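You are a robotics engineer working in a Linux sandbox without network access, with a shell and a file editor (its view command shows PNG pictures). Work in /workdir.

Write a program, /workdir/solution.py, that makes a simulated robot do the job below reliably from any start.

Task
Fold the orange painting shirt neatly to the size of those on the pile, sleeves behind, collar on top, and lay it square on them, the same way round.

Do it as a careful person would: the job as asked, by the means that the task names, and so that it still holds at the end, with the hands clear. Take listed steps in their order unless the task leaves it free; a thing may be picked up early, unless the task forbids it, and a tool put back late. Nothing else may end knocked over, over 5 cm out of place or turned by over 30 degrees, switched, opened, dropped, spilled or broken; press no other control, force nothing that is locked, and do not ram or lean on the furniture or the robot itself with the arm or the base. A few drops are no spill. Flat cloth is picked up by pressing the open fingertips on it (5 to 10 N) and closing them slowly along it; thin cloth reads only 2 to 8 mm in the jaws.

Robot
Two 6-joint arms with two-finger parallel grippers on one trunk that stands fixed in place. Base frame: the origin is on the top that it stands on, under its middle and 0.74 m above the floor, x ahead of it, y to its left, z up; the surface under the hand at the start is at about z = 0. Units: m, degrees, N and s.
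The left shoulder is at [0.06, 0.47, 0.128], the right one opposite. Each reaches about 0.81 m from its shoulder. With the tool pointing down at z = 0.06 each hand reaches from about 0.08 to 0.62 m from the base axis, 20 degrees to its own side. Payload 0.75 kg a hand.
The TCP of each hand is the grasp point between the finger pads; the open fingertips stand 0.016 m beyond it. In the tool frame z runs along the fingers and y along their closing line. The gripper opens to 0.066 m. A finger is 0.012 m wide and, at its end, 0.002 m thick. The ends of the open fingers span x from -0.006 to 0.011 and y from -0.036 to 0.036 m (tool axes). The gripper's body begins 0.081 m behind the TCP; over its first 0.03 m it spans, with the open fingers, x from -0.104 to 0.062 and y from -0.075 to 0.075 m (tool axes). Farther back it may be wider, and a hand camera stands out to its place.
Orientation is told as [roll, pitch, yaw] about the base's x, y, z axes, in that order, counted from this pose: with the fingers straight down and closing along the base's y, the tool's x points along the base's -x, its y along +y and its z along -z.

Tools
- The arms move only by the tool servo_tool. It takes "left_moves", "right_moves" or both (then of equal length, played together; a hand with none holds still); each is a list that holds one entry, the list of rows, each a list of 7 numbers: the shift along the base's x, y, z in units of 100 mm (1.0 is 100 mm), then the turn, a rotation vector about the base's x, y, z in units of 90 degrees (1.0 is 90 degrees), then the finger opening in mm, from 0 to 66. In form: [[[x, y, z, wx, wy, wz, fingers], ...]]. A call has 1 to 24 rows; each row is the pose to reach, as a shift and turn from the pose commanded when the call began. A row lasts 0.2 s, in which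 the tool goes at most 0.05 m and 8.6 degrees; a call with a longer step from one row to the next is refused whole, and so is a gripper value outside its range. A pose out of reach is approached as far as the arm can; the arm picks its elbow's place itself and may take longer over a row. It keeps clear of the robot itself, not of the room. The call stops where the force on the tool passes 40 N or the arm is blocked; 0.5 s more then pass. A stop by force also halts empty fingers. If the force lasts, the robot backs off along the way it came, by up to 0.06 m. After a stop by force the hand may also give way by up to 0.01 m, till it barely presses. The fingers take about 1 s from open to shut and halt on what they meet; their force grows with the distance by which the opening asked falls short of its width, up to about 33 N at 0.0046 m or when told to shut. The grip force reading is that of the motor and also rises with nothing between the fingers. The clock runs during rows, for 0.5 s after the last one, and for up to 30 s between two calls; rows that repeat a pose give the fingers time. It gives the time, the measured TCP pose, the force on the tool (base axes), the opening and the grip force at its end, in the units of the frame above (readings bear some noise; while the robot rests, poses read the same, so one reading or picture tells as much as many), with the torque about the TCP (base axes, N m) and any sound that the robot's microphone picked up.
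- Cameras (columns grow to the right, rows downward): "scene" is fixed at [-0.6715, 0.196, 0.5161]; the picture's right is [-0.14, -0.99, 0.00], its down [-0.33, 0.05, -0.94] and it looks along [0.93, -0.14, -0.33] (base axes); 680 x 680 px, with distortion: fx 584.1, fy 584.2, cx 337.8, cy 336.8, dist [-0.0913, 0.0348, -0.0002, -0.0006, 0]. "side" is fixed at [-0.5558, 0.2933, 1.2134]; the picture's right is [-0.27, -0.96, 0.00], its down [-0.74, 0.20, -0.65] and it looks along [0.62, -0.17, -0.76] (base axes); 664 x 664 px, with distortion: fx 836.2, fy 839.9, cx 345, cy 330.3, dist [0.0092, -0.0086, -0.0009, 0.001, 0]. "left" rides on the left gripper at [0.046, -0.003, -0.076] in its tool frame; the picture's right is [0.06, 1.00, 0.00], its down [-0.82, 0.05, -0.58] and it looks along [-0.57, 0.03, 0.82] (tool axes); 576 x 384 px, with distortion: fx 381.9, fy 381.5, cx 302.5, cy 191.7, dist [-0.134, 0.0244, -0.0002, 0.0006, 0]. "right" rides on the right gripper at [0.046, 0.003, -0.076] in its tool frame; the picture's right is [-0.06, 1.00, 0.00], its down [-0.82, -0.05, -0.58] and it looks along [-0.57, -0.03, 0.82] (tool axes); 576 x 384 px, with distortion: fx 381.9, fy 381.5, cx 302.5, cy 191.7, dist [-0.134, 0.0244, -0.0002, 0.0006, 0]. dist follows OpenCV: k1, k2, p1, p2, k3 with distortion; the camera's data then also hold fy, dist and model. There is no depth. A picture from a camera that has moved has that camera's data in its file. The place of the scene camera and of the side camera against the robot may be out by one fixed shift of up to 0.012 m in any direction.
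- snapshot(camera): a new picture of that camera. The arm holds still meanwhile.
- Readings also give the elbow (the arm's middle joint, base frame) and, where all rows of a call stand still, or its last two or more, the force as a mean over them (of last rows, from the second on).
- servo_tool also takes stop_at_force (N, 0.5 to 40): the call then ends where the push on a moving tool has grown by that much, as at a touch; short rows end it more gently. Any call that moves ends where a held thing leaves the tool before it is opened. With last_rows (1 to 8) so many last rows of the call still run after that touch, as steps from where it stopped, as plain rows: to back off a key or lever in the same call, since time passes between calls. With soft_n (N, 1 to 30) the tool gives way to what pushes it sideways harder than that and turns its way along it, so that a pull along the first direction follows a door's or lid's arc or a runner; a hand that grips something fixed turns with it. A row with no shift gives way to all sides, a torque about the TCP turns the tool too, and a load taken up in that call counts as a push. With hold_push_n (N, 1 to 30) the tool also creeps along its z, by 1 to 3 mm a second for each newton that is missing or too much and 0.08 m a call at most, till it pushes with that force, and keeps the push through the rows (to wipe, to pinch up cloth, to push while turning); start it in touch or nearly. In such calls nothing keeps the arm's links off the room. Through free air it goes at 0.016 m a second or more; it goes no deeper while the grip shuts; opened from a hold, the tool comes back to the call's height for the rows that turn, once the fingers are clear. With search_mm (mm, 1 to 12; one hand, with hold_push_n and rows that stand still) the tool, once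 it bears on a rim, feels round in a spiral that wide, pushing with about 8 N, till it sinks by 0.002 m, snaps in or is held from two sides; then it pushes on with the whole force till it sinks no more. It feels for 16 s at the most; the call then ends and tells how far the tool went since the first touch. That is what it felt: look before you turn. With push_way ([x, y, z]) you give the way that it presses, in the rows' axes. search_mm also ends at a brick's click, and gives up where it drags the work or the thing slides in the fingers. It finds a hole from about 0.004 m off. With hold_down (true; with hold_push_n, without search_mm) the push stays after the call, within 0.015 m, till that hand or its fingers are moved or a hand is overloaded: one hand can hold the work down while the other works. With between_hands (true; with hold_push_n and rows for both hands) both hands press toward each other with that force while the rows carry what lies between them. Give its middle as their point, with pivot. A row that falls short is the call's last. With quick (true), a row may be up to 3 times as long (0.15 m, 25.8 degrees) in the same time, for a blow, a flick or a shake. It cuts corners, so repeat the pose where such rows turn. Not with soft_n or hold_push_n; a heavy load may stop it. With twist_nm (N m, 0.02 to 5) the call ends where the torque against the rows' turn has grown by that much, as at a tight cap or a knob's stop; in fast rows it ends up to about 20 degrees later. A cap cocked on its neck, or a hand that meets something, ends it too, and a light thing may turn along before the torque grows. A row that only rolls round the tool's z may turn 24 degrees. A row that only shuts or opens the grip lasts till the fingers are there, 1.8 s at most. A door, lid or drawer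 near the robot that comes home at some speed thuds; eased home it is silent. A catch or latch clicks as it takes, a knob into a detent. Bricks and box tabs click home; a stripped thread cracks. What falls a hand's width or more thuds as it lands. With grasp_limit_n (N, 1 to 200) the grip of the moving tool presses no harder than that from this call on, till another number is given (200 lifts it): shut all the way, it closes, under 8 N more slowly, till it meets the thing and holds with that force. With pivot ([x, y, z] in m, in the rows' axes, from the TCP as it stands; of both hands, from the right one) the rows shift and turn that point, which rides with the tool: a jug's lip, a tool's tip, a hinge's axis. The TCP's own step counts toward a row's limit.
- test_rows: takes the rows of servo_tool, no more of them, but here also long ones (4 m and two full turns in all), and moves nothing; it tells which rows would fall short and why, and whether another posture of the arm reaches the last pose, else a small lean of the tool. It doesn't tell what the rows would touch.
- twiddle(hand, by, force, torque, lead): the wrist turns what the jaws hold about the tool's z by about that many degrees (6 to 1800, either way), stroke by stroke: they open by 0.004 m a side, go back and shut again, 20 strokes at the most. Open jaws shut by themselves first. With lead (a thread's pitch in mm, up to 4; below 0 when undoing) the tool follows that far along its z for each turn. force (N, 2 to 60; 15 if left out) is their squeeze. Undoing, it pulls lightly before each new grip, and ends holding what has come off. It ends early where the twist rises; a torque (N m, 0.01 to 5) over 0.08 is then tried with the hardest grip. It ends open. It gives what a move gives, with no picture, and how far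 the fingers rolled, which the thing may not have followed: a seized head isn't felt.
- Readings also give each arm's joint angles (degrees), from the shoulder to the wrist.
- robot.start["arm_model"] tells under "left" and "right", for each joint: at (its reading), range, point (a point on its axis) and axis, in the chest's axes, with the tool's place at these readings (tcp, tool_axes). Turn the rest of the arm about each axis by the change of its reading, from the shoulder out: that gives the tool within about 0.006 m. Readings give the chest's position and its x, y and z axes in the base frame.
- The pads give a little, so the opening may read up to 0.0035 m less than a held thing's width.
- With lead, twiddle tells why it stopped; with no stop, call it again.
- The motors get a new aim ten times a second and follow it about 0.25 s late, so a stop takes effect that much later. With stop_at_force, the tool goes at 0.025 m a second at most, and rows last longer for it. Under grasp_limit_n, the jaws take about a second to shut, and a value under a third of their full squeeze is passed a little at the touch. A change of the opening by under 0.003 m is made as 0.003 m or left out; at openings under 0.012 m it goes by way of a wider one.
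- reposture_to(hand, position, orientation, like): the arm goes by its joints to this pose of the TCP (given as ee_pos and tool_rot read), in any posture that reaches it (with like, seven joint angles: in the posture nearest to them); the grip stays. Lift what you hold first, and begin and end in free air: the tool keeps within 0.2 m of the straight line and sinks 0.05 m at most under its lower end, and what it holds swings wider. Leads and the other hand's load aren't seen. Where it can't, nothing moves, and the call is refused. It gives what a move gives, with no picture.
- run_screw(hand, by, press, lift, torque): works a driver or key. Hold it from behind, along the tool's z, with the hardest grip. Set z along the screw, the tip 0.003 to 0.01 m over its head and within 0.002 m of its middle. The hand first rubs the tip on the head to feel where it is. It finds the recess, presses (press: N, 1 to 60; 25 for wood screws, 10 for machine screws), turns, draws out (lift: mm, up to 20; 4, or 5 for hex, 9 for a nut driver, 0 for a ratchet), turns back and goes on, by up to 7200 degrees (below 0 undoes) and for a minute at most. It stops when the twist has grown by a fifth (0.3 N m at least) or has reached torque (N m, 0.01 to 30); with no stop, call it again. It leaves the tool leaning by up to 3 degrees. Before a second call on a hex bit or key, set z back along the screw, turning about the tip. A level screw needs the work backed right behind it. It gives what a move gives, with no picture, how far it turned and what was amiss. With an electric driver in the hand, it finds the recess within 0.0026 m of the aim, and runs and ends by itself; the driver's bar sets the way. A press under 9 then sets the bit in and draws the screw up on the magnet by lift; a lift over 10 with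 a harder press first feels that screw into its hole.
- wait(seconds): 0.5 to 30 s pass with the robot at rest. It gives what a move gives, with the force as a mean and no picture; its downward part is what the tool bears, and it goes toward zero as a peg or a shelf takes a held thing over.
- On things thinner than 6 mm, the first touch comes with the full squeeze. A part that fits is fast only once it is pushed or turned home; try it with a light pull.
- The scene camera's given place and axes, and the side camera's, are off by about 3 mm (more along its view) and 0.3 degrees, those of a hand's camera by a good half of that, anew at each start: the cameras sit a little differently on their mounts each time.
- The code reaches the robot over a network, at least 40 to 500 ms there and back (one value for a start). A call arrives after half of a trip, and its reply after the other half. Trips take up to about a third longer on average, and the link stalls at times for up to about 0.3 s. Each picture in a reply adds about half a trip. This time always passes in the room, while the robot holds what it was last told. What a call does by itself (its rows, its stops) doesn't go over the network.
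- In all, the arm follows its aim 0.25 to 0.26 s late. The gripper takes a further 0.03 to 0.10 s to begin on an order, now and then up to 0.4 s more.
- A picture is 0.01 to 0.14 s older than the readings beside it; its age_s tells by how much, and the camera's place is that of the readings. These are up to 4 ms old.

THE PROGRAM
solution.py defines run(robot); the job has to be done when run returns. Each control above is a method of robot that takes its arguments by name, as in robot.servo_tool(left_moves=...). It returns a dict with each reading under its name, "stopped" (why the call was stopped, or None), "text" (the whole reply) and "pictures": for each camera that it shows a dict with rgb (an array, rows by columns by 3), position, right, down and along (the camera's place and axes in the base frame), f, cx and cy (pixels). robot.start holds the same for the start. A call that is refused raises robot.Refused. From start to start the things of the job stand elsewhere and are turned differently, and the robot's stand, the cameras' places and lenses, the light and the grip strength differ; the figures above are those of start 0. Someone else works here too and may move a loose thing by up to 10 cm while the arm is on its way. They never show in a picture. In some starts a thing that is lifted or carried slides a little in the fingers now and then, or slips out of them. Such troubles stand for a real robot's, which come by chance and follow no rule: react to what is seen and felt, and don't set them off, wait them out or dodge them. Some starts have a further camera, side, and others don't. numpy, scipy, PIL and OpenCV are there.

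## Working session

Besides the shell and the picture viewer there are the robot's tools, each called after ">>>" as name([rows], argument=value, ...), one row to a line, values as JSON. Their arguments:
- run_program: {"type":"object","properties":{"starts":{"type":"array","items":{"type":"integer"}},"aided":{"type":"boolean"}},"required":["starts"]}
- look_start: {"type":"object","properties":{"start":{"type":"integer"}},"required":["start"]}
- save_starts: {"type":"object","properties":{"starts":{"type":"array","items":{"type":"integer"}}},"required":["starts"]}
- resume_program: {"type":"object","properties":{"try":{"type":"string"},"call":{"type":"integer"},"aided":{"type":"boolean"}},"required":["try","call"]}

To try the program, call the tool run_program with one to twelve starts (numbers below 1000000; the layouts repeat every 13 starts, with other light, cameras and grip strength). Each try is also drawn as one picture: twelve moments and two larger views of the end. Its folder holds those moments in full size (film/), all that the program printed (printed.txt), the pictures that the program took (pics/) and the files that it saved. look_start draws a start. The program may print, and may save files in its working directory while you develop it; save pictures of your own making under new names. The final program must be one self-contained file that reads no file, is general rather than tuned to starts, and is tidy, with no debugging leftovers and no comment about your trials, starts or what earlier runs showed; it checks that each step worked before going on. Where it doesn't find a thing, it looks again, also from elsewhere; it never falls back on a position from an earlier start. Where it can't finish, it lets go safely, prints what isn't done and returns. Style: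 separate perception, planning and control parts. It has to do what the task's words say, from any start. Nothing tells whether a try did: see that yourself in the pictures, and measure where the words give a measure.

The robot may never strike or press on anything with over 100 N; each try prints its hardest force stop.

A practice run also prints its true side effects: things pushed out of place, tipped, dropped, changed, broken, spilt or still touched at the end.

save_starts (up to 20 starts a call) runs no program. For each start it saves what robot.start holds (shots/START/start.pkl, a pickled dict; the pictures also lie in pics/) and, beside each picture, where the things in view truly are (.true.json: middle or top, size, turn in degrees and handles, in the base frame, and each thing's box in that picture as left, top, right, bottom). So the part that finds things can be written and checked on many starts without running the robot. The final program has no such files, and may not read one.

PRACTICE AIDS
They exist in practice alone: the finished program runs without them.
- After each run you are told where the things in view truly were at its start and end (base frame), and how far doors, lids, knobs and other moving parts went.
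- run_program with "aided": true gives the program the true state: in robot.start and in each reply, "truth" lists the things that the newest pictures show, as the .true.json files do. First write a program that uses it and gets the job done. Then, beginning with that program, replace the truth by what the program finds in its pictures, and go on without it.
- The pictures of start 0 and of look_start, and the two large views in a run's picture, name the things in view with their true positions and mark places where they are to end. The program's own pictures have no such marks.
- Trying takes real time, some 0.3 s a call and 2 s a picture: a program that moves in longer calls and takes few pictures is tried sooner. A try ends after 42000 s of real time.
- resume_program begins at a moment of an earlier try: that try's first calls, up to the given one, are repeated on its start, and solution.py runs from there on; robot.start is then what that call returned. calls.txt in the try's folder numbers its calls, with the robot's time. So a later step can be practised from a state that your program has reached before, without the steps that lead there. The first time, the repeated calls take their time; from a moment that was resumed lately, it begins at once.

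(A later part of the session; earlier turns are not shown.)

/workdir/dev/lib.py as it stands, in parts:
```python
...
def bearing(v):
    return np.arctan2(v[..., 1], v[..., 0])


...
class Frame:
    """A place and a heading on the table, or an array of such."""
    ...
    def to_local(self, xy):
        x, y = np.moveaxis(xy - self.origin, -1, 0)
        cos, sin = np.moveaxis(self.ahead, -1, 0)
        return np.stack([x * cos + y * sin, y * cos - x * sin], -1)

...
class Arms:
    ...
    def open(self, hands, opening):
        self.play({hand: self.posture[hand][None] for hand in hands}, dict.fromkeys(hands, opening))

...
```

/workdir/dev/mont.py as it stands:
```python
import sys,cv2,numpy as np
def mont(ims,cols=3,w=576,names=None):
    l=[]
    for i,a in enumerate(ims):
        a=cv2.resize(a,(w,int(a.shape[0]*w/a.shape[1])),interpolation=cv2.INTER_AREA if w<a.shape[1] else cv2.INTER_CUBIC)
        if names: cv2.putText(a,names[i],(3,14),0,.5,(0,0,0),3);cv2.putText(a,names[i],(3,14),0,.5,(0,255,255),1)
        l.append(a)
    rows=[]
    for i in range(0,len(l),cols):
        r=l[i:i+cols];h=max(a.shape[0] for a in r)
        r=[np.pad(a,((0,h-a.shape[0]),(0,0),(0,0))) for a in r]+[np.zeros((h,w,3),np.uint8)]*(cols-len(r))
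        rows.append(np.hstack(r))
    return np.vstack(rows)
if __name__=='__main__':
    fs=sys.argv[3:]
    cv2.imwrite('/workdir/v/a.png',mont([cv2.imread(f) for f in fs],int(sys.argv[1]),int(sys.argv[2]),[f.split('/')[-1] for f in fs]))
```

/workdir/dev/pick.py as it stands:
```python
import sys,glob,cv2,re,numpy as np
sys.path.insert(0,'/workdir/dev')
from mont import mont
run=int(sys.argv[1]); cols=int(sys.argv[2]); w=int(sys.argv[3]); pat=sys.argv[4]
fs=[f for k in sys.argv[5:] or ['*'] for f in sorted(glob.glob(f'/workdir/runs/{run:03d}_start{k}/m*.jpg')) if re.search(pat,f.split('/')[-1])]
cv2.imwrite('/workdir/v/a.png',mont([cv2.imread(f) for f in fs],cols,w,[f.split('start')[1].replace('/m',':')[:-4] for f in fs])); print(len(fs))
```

View /workdir/v/a.png

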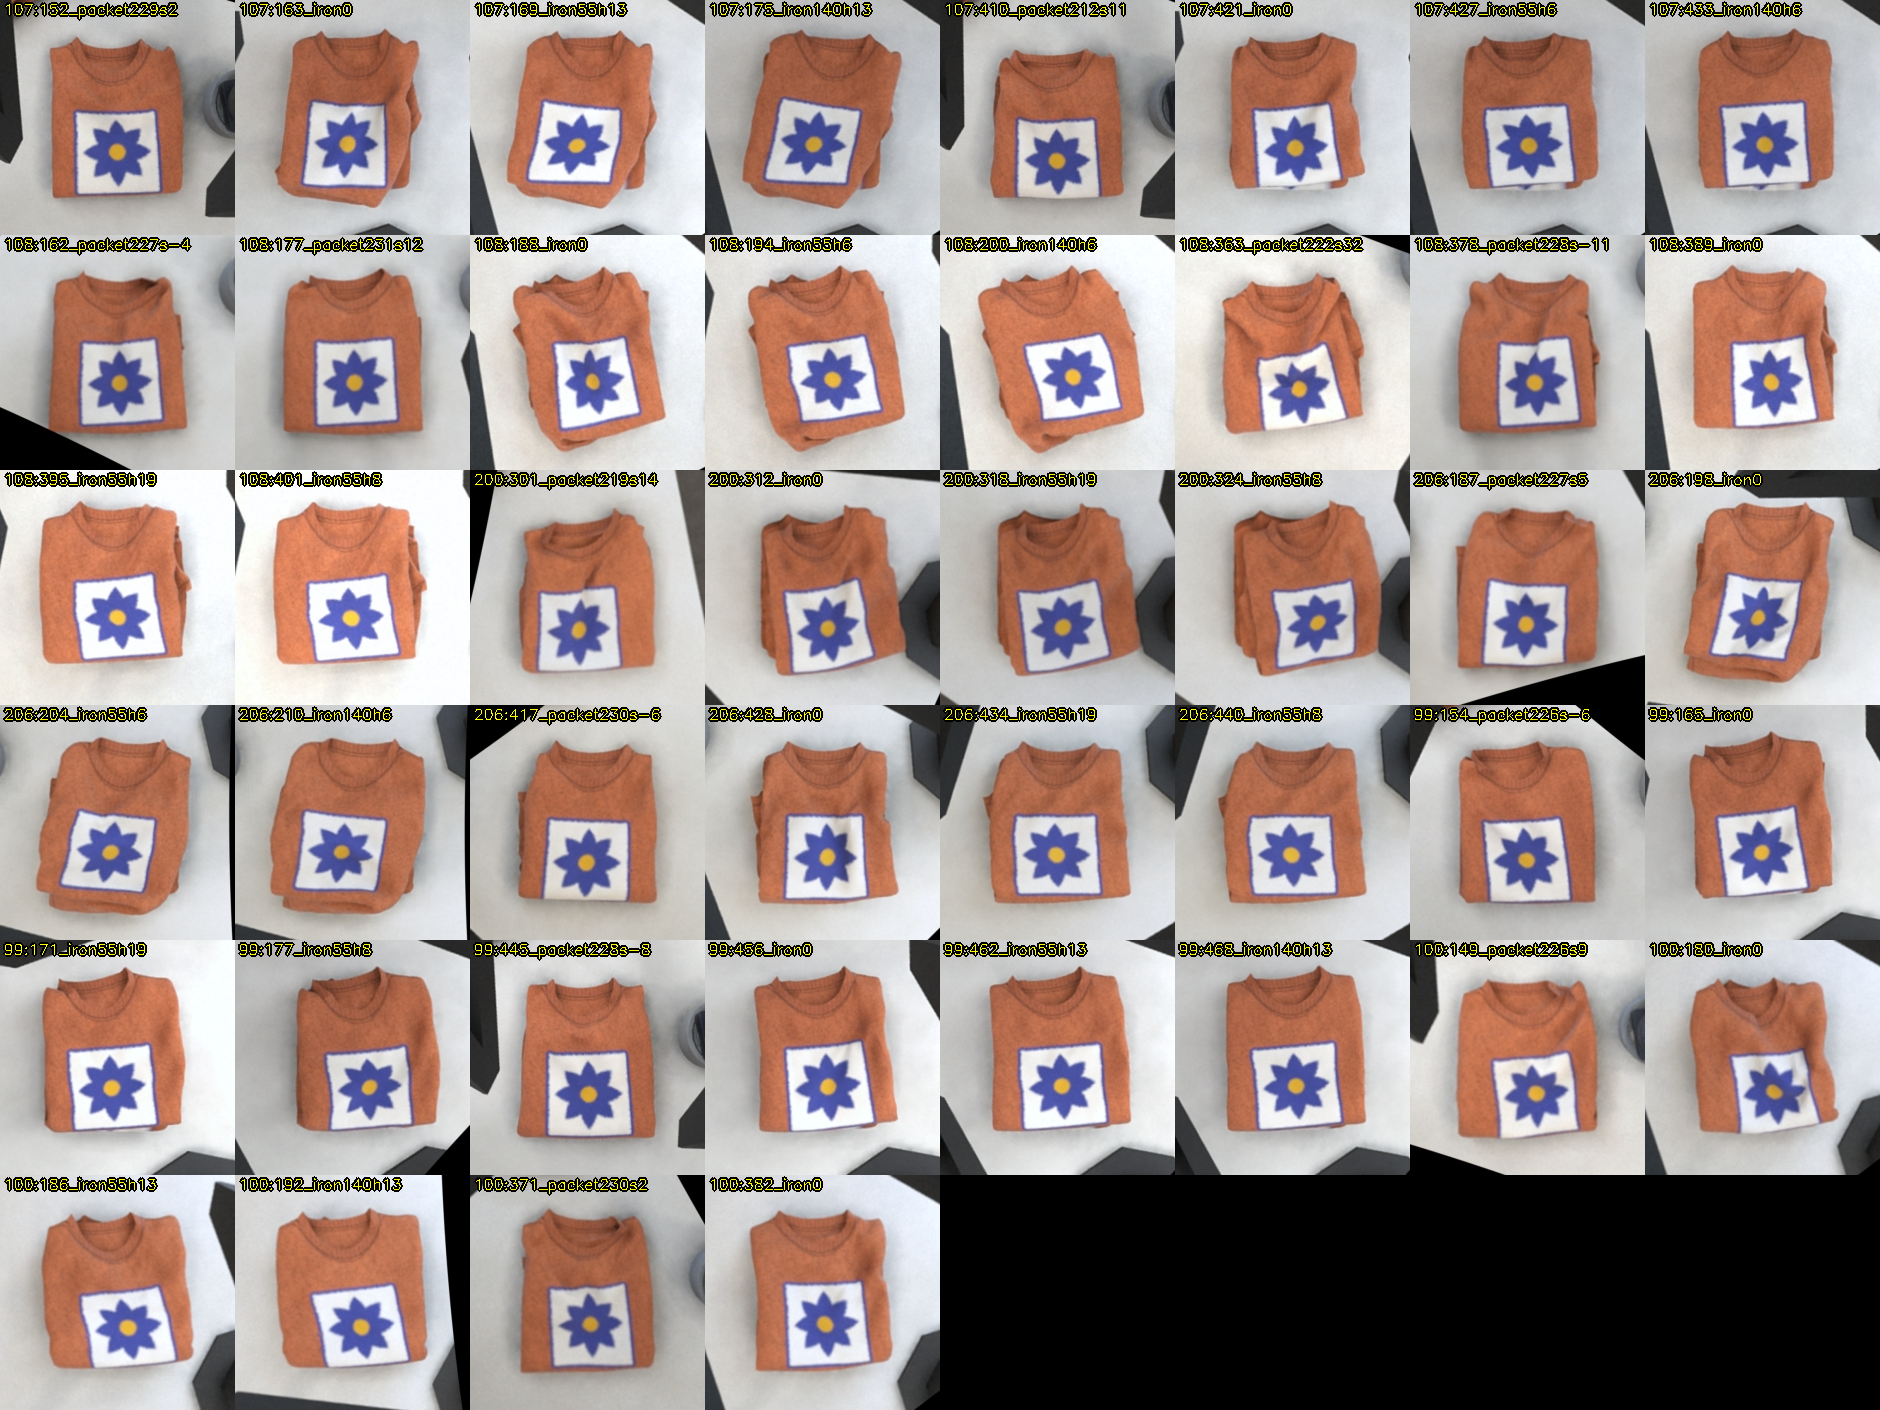

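```bash
cd /workdir/dev; cat > t46.py <<'EOF'
from ld import *
import re,ast
for run in map(int,sys.argv[1:]):
  for D in sorted(glob.glob(f'/workdir/runs/{run:03d}_start*/')):
    k=int(re.search(r'start(\d+)',D).group(1)); L=open(D+'log.txt').read().split('\n')
    for i,l in enumerate(L):
        if not l.startswith('MOVE carrying'): continue
        seg=L[i+1:i+90]; j=next((n for n,x in enumerate(seg) if x.startswith('held')),None)
        if j is None or any(x.startswith('MOVE') for x in seg[:j]) or 'True' not in seg[j]: continue
        g=np.array(ast.literal_eval(re.search(r'from (.*) to',l)[1]))[:,:2]; e=np.array(ast.literal_eval(re.search(r' to (.*)',l)[1]))[:,:2]
        pk=next(x for x in L[i::-1] if x.startswith('PACKET')); m=re.search(r'\[ *(\S+) +(\S+) *\] (\S+) L (\S+) W (\S+)',pk); F=Frame([float(m[1]),float(m[2])],np.radians(float(m[3])))
        def tr(n):
            T=pickle.load(open(glob.glob(D+f'd/v{n:03d}*')[0],'rb'))['truth']
            return next(t for t in T if 'painting' in t['name']),max([t for t in T if 'folded' in t['name']],key=lambda t:t['centre'][2],default=None)
        a,_=tr(int(next(re.match(r'#(\d+) view',x) for x in L[i::-1] if re.match(r'#(\d+) view',x))[1]))
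        b,p=tr(int(next(re.match(r'#(\d+) view',x) for x in seg[j:] if re.match(r'#(\d+) view',x))[1]))
        G=F.to_local(g); H=F.to_local(np.array(a['own_corners'])[:2,:2]); H=H[np.argsort(H[:,1]*np.sign(G[1,1]-G[0,1]))]
        w=[float(re.search(r' w ([\d.]+)',x)[1]) for x in seg[:j] if 'PINCH' in x]
        top=next((x for x in seg[j:j+14] if x.startswith('TOP')),''); t=re.search(r'overhang (\S+) shift \[(.*)\] turn (\S+)',top)
        E=Frame(e.mean(0),bearing(e[0]-e[1])-np.sign(G[0,1])*np.pi/2); H2=E.to_local(np.array(b['own_corners'])[:2,:2]); H2=H2[np.argsort(H2[:,1]*np.sign(G[1,1]-G[0,1]))]
        rel=re.search(r'rel (.*)',seg[0])[1]
        print(run,k,k%13,'L',m[4][2:],'st',int(1e3*G[0,0]),'hem',(1e3*(H[:,0]-G[:,0])).round().astype(int),'->',(1e3*H2[:,0]).round().astype(int),'w',w,'fold',np.sign(G[0,1]).astype(int),*(('turn',t[3],'sh',(1e3*np.array(t[2].split(),float)).round().astype(int),'o',t[1][2:]) if t else ()),rel)
EOF
./py t46.py 26 27
```

```text
26 102 11 L 236 st 135 hem [29 42] -> [40 39] w [6.7, 6.2] fold 1 [[1,41,9],[0,34,-6]]
26 102 11 L 238 st 145 hem [6 6] -> [8 8] w [7.8, 7.0] fold 1 turn -0.9 sh [-9  2] o 009 [[0,22,1],[1,39,-8]]
26 102 11 L 241 st 142 hem [24 17] -> [27 18] w [5.9, 7.3] fold 1 turn 2.3 sh [ -7 -11] o 014 [[1,41,9],[-1,39,-8]]
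26 105 1 L 232 st 132 hem [38  3] -> [45 12] w [7.7, 8.0] fold 1 turn 0.7 sh [ 2 -9] o 01 [[-10,22,1],[2,29,-9]]
26 105 1 L 236 st 126 hem [32 29] -> [37 30] w [7.2, 6.3] fold 1 [[-11,22,1],[-2,25,-16]]
26 106 2 L 231 st 152 hem [20 14] -> [25 19] w [6.2, 7.0] fold 1 turn 2.5 sh [-2  0] o 005 [[-9,33,8],[-1,39,-8]]
26 106 2 L 236 st 147 hem [21  6] -> [30 10] w [6.5, 7.3] fold 1 turn -3.3 sh [-3 -2] o 006 [[-10,35,15],[0,39,-8]]
26 109 5 L 224 st 158 hem [9 5] -> [11  9] w [7.6, 7.6] fold 1 turn 6.4 sh [ 1 11] o 005 [[-32,32,4],[-17,38,-6]]
26 91 0 L 222 st 156 hem [26 24] -> [33 30] w [7.2, 6.6] fold 1 turn 0.7 sh [-2  5] o 007 [[-17,31,5],[-17,44,-8]]
26 91 0 L 229 st 142 hem [20 25] -> [23 34] w [6.7, 6.9] fold 1 turn 6.7 sh [-2  2] o 013 [[-17,28,5],[-17,40,-5]]
26 92 1 L 243 st 140 hem [28 23] -> [34 35] w [8.3, 7.3] fold 1 turn -1.8 sh [-2  9] o 011 [[-16,13,-6],[-20,32,6]]
26 93 2 L 243 st 140 hem [44 33] -> [55 40] w [6.6, 7.5] fold 1 turn 0.1 sh [4 3] o 009 [[-7,37,9],[0,39,-8]]
26 93 2 L 235 st 147 hem [24 19] -> [28 19] w [6.0, 5.9] fold 1 turn 1.0 sh [-1 -4] o 013 [[-17,29,7],[-17,40,-3]]
26 93 2 L 235 st 147 hem [38 24] -> [45 30] w [7.2, 6.2] fold 1 turn -2.7 sh [ 2 -3] o 008 [[-6,31,6],[-1,39,-8]]
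26 94 3 L 237 st 146 hem [14 14] -> [-83   8] w [7.4, 5.8] fold 1 [[-43,3,-5],[-13,52,-24]]
26 94 3 L 219 st 143 hem [19 12] -> [23 20] w [7.9, 8.4] fold 1 turn 3.3 sh [ 2 -6] o 016 [[-46,10,-6],[-10,58,-25]]
26 94 3 L 233 st 150 hem [19 10] -> [26 20] w [8.4, 7.9] fold 1 turn 2.1 sh [7 6] o 015 [[-44,3,-5],[-14,58,-25]]
26 95 4 L 216 st 150 hem [16  7] -> [21  4] w [6.1, 7.7] fold 1 turn 2.0 sh [-6 -7] o 018 [[-18,44,12],[-17,11,0]]
26 97 6 L 238 st 145 hem [23 26] -> [37 32] w [6.9, 8.7] fold 1 turn 4.1 sh [-3 -8] o 012 [[-34,42,18],[11,20,1]]
27 100 9 L 226 st 136 hem [41 36] -> [54 34] w [8.3, 7.2] fold 1 [[-24,36,6],[-16,3,10]]
27 100 9 L 230 st 153 hem [ 6 22] -> [21 35] w [7.6, 6.4] fold 1 turn 0.2 sh [-2  2] o 01 [[-37,37,3],[-6,56,-3]]
27 101 10 L 229 st 153 hem [33 23] -> [43 27] w [6.5, 8.1] fold 1 turn -2.2 sh [  0 -10] o 009 [[-29,29,4],[-4,19,-10]]
27 101 10 L 220 st 154 hem [24 16] -> [32 26] w [8.9, 8.1] fold 1 turn 1.8 sh [ 2 -7] o 006 [[-29,36,4],[-2,28,-14]]
27 107 3 L 229 st 154 hem [16 24] -> [-102   -3] w [8.5, 6.6] fold 1 turn -4.5 sh [9 5] o 018 [[-43,1,-7],[-15,65,-26]]
27 107 3 L 212 st 146 hem [20 31] -> [27 44] w [7.1, 7.1] fold 1 turn 4.1 sh [ 7 -1] o 01 [[-43,8,-2],[-14,58,-25]]
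27 108 4 L 231 st 152 hem [17 11] -> [-161   13] w [7.0, 7.0] fold 1 turn 6.9 sh [ 0 -3] o 029 [[-18,38,9],[-17,22,-2]]
27 108 4 L 228 st 155 hem [ 3 11] -> [12 25] w [7.2, 7.5] fold 1 turn 1.9 sh [ 0 -5] o 013 [[-18,35,7],[-17,32,-5]]
27 200 5 L 219 st 154 hem [10 20] -> [12 30] w [5.8, 6.7] fold 1 turn 7.8 sh [ -4 -11] o 028 [[-26,29,10],[-17,39,-5]]
27 201 6 L 231 st 151 hem [27 13] -> [37 20] w [7.0, 7.4] fold 1 turn 2.0 sh [ -2 -10] o 012 [[-27,37,9],[11,19,0]]
27 206 11 L 227 st 156 hem [17 18] -> [-134   20] w [6.9, 6.3] fold 1 turn -8.7 sh [ 2 -7] o 023 [[-29,27,0],[-5,51,-5]]
27 206 11 L 230 st 153 hem [22 24] -> [23 28] w [7.2, 7.2] fold 1 turn 1.9 sh [ 7 -9] o 015 [[-11,35,6],[11,30,-4]]
27 210 2 L 232 st 151 hem [14 -3] -> [12 -7] w [6.7, 6.7] fold 1 turn -0.2 sh [ 1 -6] o 005 [[-9,33,8],[-1,39,-8]]
27 98 7 L 231 st 152 hem [34 19] -> [44  9] w [7.5, 8.4] fold 1 turn -2.0 sh [  1 -10] o 017 [[-29,34,4],[-6,15,0]]
27 99 8 L 226 st 157 hem [12 22] -> [10 25] w [6.5, 7.4] fold 1 turn 3.6 sh [6 4] o 016 [[-30,27,0],[-5,65,-8]]
27 99 8 L 228 st 154 hem [13  8] -> [11 17] w [6.8, 8.1] fold 1 turn 5.3 sh [ 9 -1] o 017 [[-40,29,0],[-5,65,-8]]
```

```bash
cd /workdir/dev; cat t40.py | cut -c1-250; ./py t40.py 27 | cut -c1-150; for r in 023 026 027; do grep -h '^STRIP' ../runs/${r}_start*/log.txt | sed -E 's/.* W ([0-9.]+) .*/\1/' | sort | tr '\n' ' ' | sed 's/0\.//g'; echo; done; grep -B8 -A3 'dev trouble' ../runs/027_start100/log.txt | cut -c1-330 | tail -8;  grep -h 'limit at' ../runs/027_start201/log.txt | cut -c1-400
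```

```text
from ld import *
import re
for run in map(int,sys.argv[1:]):
  for D in sorted(glob.glob(f'/workdir/runs/{run:03d}_start*/')):
    k=int(re.search(r'start(\d+)',D).group(1)); L=open(D+'log.txt').read().split('\n'); out=[]
    for i,l in enumerate(L):
        if not l.startswith('MOVE half_fold'): continue
        seg=L[i+1:i+60]; j=next((n for n,x in enumerate(seg) if x.startswith(('held','LETGO'))),None)
        if j is None: continue
        tw=[x for x in L[:i] if x.startswith('TOWED')][-1]; m=re.search(r'\[ *(\S+) +(\S+?) *\] (\S+) L (\S+)',tw); x,y,an,Ln=map(float,m.groups()); F=Frame([x,y],np.radians(an))
        tips=np.array(re.search(r'tips \[(.*?)\]',tw).group(1).split(),float).reshape(2,2); s=[]
        for x in seg[:j]:
            if 'PINCH' not in x: continue
            h=re.search(r'PINCH (\w)',x).group(1); w=float(re.search(r' w ([\d.]+)',x).group(1)); P=np.array(re.search(r'\[(.*?)\]',x).group(1).split(),float); p=F.to_local(P[:2])
            t=tips[0 if p[1]>0 else 1]; far=(h=='r')==(an>0)
            s.append(f"{'S' if far else 'F'} in{(t[0]-p[0])*1e3:.0f} y{abs(p[1]-tips[:,1].mean())*1e3:.0f} z{P[2]*1e3:.0f} w{w}")
        out.append(re.match(r'#(\d+)',seg[0]).group(1)+' '+' '.join(sorted(s))+(' OK' if 'True' in seg[j] else ' X'))
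    print(k,re.search(r'slight (\S+)',L[0]).group(1) if 'slight' in L[0] else '',' | '.join(out))
100  134 F in35 y68 z2 w5.1 S in29 y65 z3 w5.2 OK | 349 F in31 y66 z2 w1.3 S in24 y66 z3 w3.9 X | 357 F in41 y68 z2 w3.6 S in42 y65 z4 w3.9 OK
101  229 F in29 y68 z8 w2.4 S in28 y67 z10 w4.1 OK | 405 F in30 y68 z8 w0.0 S in27 y66 z10 w3.2 X | 415 F in42 y69 z9 w4.6 S in41 y66 z10 w3.0 OK
104  168 F in29 y68 z2 w3.5 S in30 y68 z4 w3.2 OK | 328 F in30 y68 z3 w0.0 S in31 y67 z4 w3.2 X | 337 F in41 y69 z3 w2.0 S in42 y67 z4 w3.5 OK | 453 F
107  138 F in33 y69 z3 w3.6 S in29 y66 z-1 w3.4 OK | 388 F in30 y66 z3 w0.0 S in29 y65 z-1 w1.9 X | 396 F in41 y69 z2 w3.7 S in37 y63 z-1 w3.9 OK
108  138 F in31 y69 z4 w0.3 S in27 y66 z5 w3.2 X | 146 F in43 y68 z4 w4.1 S in37 y67 z6 w3.8 OK | 341 F in29 y69 z4 w0.0 S in31 y66 z5 w3.5 X | 349 F 
200  133 F in36 y67 z4 w3.6 S in29 y66 z6 w0.0 X | 141 F in47 y66 z5 w4.6 S in40 y67 z6 w4.1 OK | 279 F in34 y71 z4 w3.6 S in28 y67 z6 w0.0 X | 287 F 
201  143 F in30 y67 z1 w5.4 S in29 y68 z3 w1.3 X | 151 F in44 y67 z1 w6.1 S in39 y66 z3 w1.3 X | 159 F in55 y66 z1 w6.1 S in46 y62 z4 w4.5 OK | 363 F 
206  172 F in33 y69 z2 w4.8 S in27 y66 z3 w3.3 OK | 402 F in30 y68 z2 w2.1 S in27 y65 z3 w2.7 OK
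207  133 F in31 y67 z2 w4.1 S in31 y70 z4 w3.8 OK
210  206 F in28 y67 z1 w0.0 S in30 y66 z4 w0.0 X | 214 F in43 y66 z2 w3.8 S in37 y67 z4 w3.8 OK
98  122 F in29 y69 z2 w4.6 S in25 y70 z2 w3.5 OK | 441 F in32 y68 z2 w2.4 S in27 y69 z2 w4.1 OK
99  138 F in33 y70 z3 w3.7 S in25 y66 z2 w3.4 OK | 423 F in35 y67 z3 w2.2 S in26 y67 z3 w0.6 X | 431 F in44 y68 z3 w7.1 S in37 y65 z4 w4.3 OK
174 176 177 180 180 181 183 183 183 184 184 184 185 185 185 185 185 185 187 188 189 189 189 191 192 193 193 194 195 195 196 197 
173 175 175 176 176 178 179 179 180 180 180 180 181 181 184 185 185 186 186 187 187 190 196 
171 178 179 179 180 181 181 182 185 185 185 185 187 187 187 188 189 191 191 191 193 197 198 
#383 t=761.4 r=5356 l n=17q tip [ 0.231 -0.23   0.116] err [-2.4 -1.3  3.6] q [ 68  58  28  36  57 -50] F [-3.6, 6.7, -1.8] w 55.9 0.1  
#383 t=761.4 r=5356 r n=17q tip [ 0.201 -0.325  0.116] err [ 0.1  0.4 -2. ] q [ 45 -28 135   0  72 153] F [1.9, 2.1, 0.1] w 55.9 0.1  
#386 t=764.3 r=5372 l n=9 tip [ 0.229 -0.231  0.05 ] err [0. 0. 0.] q [ 68  59  38  41  48 -59] F [3.7, -5.4, 2.1] w 55.8 0.1 stopped in row 5 (right hand): the force on the tool passed its limit at 44 N (the readings are from after the stop); the commanded pose is now the measured one ['stops so far: 1, the hardest at 44 N', 's
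#386 t=764.3 r=5372 r n=9 tip [ 0.201 -0.323  0.048] err [0. 0. 0.] q [ 46 -21 145   0  56 153] F [-4.0, -4.4, 12.4] w 55.9 0.0 stopped in row 5 (right hand): the force on the tool passed its limit at 44 N (the readings are from after the stop); the commanded pose is now the measured one ['stops so far: 1, the hardest at 44 N', 
dev trouble a move was cut short (stopped in row 5 (right hand): the force on the tool passed its limit at 44 N (the readings are from after the stop); the commanded pose is now the measured one)
LETGO <run_path>.Trouble: again
#387 t=765.1 r=5386 r n=1 tip [ 0.201 -0.323  0.048] err [0. 0. 0.] q [ 46 -21 145   0  56 153] F [-3.0, -3.9, 12.6] w 55.9 0.1  ['stops so far: 1, the hardest at 44 N']
#388 t=766.1 r=5408 r n=2 tip [ 0.201 -0.323  0.13 ] err [ 0.1 -0.7 -3.3] q [ 46 -28 133   0  76 156] F [0.5, 0.6, -1.9] w 55.9 0.1  ['stops so far: 1, the hardest at 44 N']
#205 t=464.8 r=3397 l n=11q tip [0.299 0.34  0.18 ] err [0. 0. 0.] q [  2 -22 125  34  77  88] F [2.5, 0.5, 0.3] w 65.6 0.0 stopped in row 4 (right hand): the force on the tool passed its limit at 40 N (the readings are from after the stop); the commanded pose is now the measured one ['stops so far: 1, the hardest at 40 N', 'stopped in row 4 (right hand): the force on the tool passed its limit at 
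#205 t=464.8 r=3397 r n=11q tip [0.356 0.094 0.085] err [0. 0. 0.] q [ 57  48  43  18  70 -34] F [1.8, 4.2, 0.3] w 65.9 0.0 stopped in row 4 (right hand): the force on the tool passed its limit at 40 N (the readings are from after the stop); the commanded pose is now the measured one ['stops so far: 1, the hardest at 40 N', 'stopped in row 4 (right hand): the force on the tool passed its limit at 
```

```bash
cd /workdir/dev; grep -E '^(#20[0-9] |IRONPLAN|BENCH)' ../runs/027_start201/log.txt | cut -c1-170 | head -16; grep -E '^#20[2-6]|^20[2-6]' ../runs/027_start201/calls.txt | cut -c1-200; grep -B7 'LETGO.*fell short' ../runs/027_start100/log.txt | cut -c1-420 | grep -vE 'view|PINCH|PITCH' | tail -12; grep -B6 'LETGO.*slipped' ../runs/027_start100/log.txt | cut -c1-260
```

```text
BENCH -0.242 0.45299999999999996 (np.float64(-0.242), np.float64(0.703)) right [0.2231 0.262 ] -177.45614972956588 0.03510660104649214 0.044999999999999915 0.192 {'left':
#200 view left [[0.149, 0.234, 0.046], [0.164, 0.285, 0.05], [0.204, 0.253, 0.053], [0.209, 0.268, 0.058]] [0.108, 0.261, 0.043] 0.29 0.083 C [[0.332, 0.181, 0.063], [0.3
IRONPLAN 0.16 [np.float64(54.0), np.float64(31.0)]
#201 t=458.5 r=3356 l n=11q tip [0.281 0.315 0.123] err [ 0.9 -3.3  1. ] q [ 12 -23 136  34  62  92] F [2.3, -0.1, 0.5] w 55.7 0.1  
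#201 t=458.5 r=3356 r n=11q tip [0.288 0.235 0.123] err [-7.   4.1  7.8] q [ 65  56  33  35  45 -45] F [-3.8, -7.5, -0.5] w 56.0 0.0  
#204 t=463.3 r=3393 r n=9 tip [0.292 0.19  0.123] err [-0.2  1.3 10.9] q [ 65  54  29  22  62 -34] F [-3.3, -7.2, -1.0] w 56.0 0.1  
#204 t=463.3 r=3393 l n=9 tip [0.277 0.36  0.123] err [-0.1 -1.4 -0. ] q [  0 -25 137  33  69  82] F [0.7, 0.0, -2.4] w 55.7 0.1  
#205 t=464.8 r=3397 l n=11q tip [0.299 0.34  0.18 ] err [0. 0. 0.] q [  2 -22 125  34  77  88] F [2.5, 0.5, 0.3] w 65.6 0.0 stopped in row 4 (right hand): the force on th
#205 t=464.8 r=3397 r n=11q tip [0.356 0.094 0.085] err [0. 0. 0.] q [ 57  48  43  18  70 -34] F [1.8, 4.2, 0.3] w 65.9 0.0 stopped in row 4 (right hand): the force on th
#206 view left [[0.149, 0.234, 0.046], [0.164, 0.286, 0.051], [0.204, 0.252, 0.053], [0.209, 0.267, 0.058]] [0.108, 0.261, 0.043] 0.31 0.074 C [[0.335, 0.18, 0.059], [0.3
#207 t=468.3 r=3399 l n=10q tip [0.307 0.305 0.464] err [-4.7  1.2 -4.8] q [ -1 -10  66  58 113 128] F [-2.9, -0.2, -3.9] w 65.6 0.0  ['stops so far: 1, the hardest at 40
#207 t=468.3 r=3399 r n=10q tip [ 0.205 -0.403  0.341] err [-10.7  14.8   8.2] q [ 25 -42 100   0 105 -34] F [1.3, 1.0, 1.9] w 65.9 0.1  ['stops so far: 1, the hardest at
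#208 view left [[0.149, 0.234, 0.046], [0.164, 0.286, 0.051], [0.204, 0.252, 0.053], [0.209, 0.267, 0.058]] [0.108, 0.261, 0.043] 0.31 0.074 C [[0.335, 0.18, 0.059], [0.3
IRONPLAN 0.29 [np.float64(36.0), np.float64(10.0)]
#209 t=472.7 r=3403 l n=11q tip [0.195 0.313 0.123] err [-2.5  1.1 -3. ] q [ 41 -34 138   8  68 135] F [1.0, -0.8, 1.2] w 55.7 0.1  ['stops so far: 1, the hardest at 40 N
#209 t=472.7 r=3403 r n=11q tip [0.205 0.213 0.123] err [-11.5  16.5  19.7] q [ 74  52  32  16  60 -26] F [-0.1, 0.1, 1.2] w 56.0 0.0  ['stops so far: 1, the hardest at 4
202 459.5 s reposture_to
203 460.5 s reposture_to
204 463.3 s servo_tool
205 464.8 s servo_tool
206 465.1 s snapshot
#150 t=285.2 r=2288 l n=11q tip [ 0.261 -0.049  0.079] err [-2.2 -1.4  2.4] q [ 65  51  34  11  98 -33] F [-2.6, 5.1, -0.8] w 59.8 0.3  
#150 t=285.2 r=2288 r n=11q tip [ 0.102 -0.013  0.079] err [ 0.4 -1.4  2.2] q [85 33 67 -1 93 22] F [-0.3, 0.8, 1.2] w 60.0 0.1  
#153 t=288.1 r=2296 l n=4 tip [ 0.261 -0.049  0.012] err [0. 0. 0.] q [ 66  60  30   8  98 -33] F [-2.9, 7.0, -0.1] w 59.8 0.0  ["right hand out of reach, approached as far as the arm can: row 4 (row 4: the arm would meet the robot's body; short by 0.012 m and 4.0 degrees)"]
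#153 t=288.1 r=2296 r n=4 tip [ 0.104 -0.012  0.017] err [0. 0. 0.] q [86 29 86 -3 67 31] F [-0.1, 5.5, -0.3] w 60.0 0.1  ["right hand out of reach, approached as far as the arm can: row 4 (row 4: the arm would meet the robot's body; short by 0.012 m and 4.0 degrees)"]
LETGO <run_path>.Trouble: a move was cut short (it fell short)
--
MOVE carrying 1.69 28 from [[0.241, -0.034, 0.004], [0.129, -0.012, 0.004]] to [[0.324, -0.253, 0.053], [0.289, -0.362, 0.053]]
#160 t=307.2 r=2365 l n=19q tip [ 0.261 -0.038  0.079] err [ 0.1 -2.9 -3.3] q [ 65  52  33   9 102 -34] F [-2.4, 6.0, -1.7] w 59.8 0.0  
#160 t=307.2 r=2365 r n=19q tip [ 0.109 -0.007  0.079] err [-1.5 -1.8  5.2] q [ 86  45  49  -6 110  13] F [-0.3, -2.4, -0.3] w 60.0 0.0  
#163 t=309.7 r=2370 l n=2 tip [ 0.261 -0.039  0.014] err [0. 0. 0.] q [ 66  58  35   7  98 -34] F [-0.3, 1.0, 0.7] w 59.8 0.1  ["right hand out of reach, approached as far as the arm can: row 2 (row 2: the arm would meet the robot's body; short by 0.003 m and 0.0 degrees)"]
#163 t=309.7 r=2370 r n=2 tip [ 0.11  -0.006  0.014] err [0. 0. 0.] q [ 86  49  54  -4 102  16] F [0.1, 1.8, 2.0] w 60.0 0.1  ["right hand out of reach, approached as far as the arm can: row 2 (row 2: the arm would meet the robot's body; short by 0.003 m and 0.0 degrees)"]
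LETGO <run_path>.Trouble: a move was cut short (it fell short)
#500 t=1026.4 r=8317 l n=2 tip [0.318 0.348 0.004] err [-0.6  0.6  1.4] q [ 26   2 132   0  47 -84] F [0.4, -0.1, 1.0] w 38.5 0.1  ['stops so far: 1, the hardest at 44 N']
#500 t=1026.4 r=8317 r n=2 tip [ 0.182 -0.042  0.004] err [-1.5 -0.1  3.1] q [74 23 99  0 53  4] F [0.6, 0.7, 1.1] w 39.0 0.0  ['stops so far: 1, the hardest at 44 N']
#501 t=1034.9 PINCH l [0.3173 0.3485 0.0019] aim [0.318 0.348 0.004] F [-0.9, 0.9, 9.6] w 4.3 4.3 
#501 t=1034.9 PINCH r [ 0.173  -0.0398  0.0006] aim [ 0.182 -0.042  0.004] F [-3.6, -4.3, 10.0] w 3.5 3.3 
#502 t=1038.9 r=8475 l n=17 tip [0.188 0.25  0.257] err [-1.1 -0.3  1.3] q [ 60 -19 101   0  98 -22] F [0.5, -0.6, 1.9] w 4.1 4.1  ['stops so far: 1, the hardest at 44 N']
#502 t=1038.9 r=8475 r n=17 tip [ 0.244 -0.179  0.257] err [ 0.2 -2.2  0.4] q [ 58  -2  84   0  98 -40] F [0.9, 0.3, 0.4] w 0.4 31.5  ['stops so far: 1, the hardest at 44 N']
LETGO <run_path>.Trouble: the cloth slipped out of the fingers
```

```bash
cd /workdir/dev; ./py pick.py 27 9 210 'spre|draw[0-3]|stre' 207 200
```

```text
36
```

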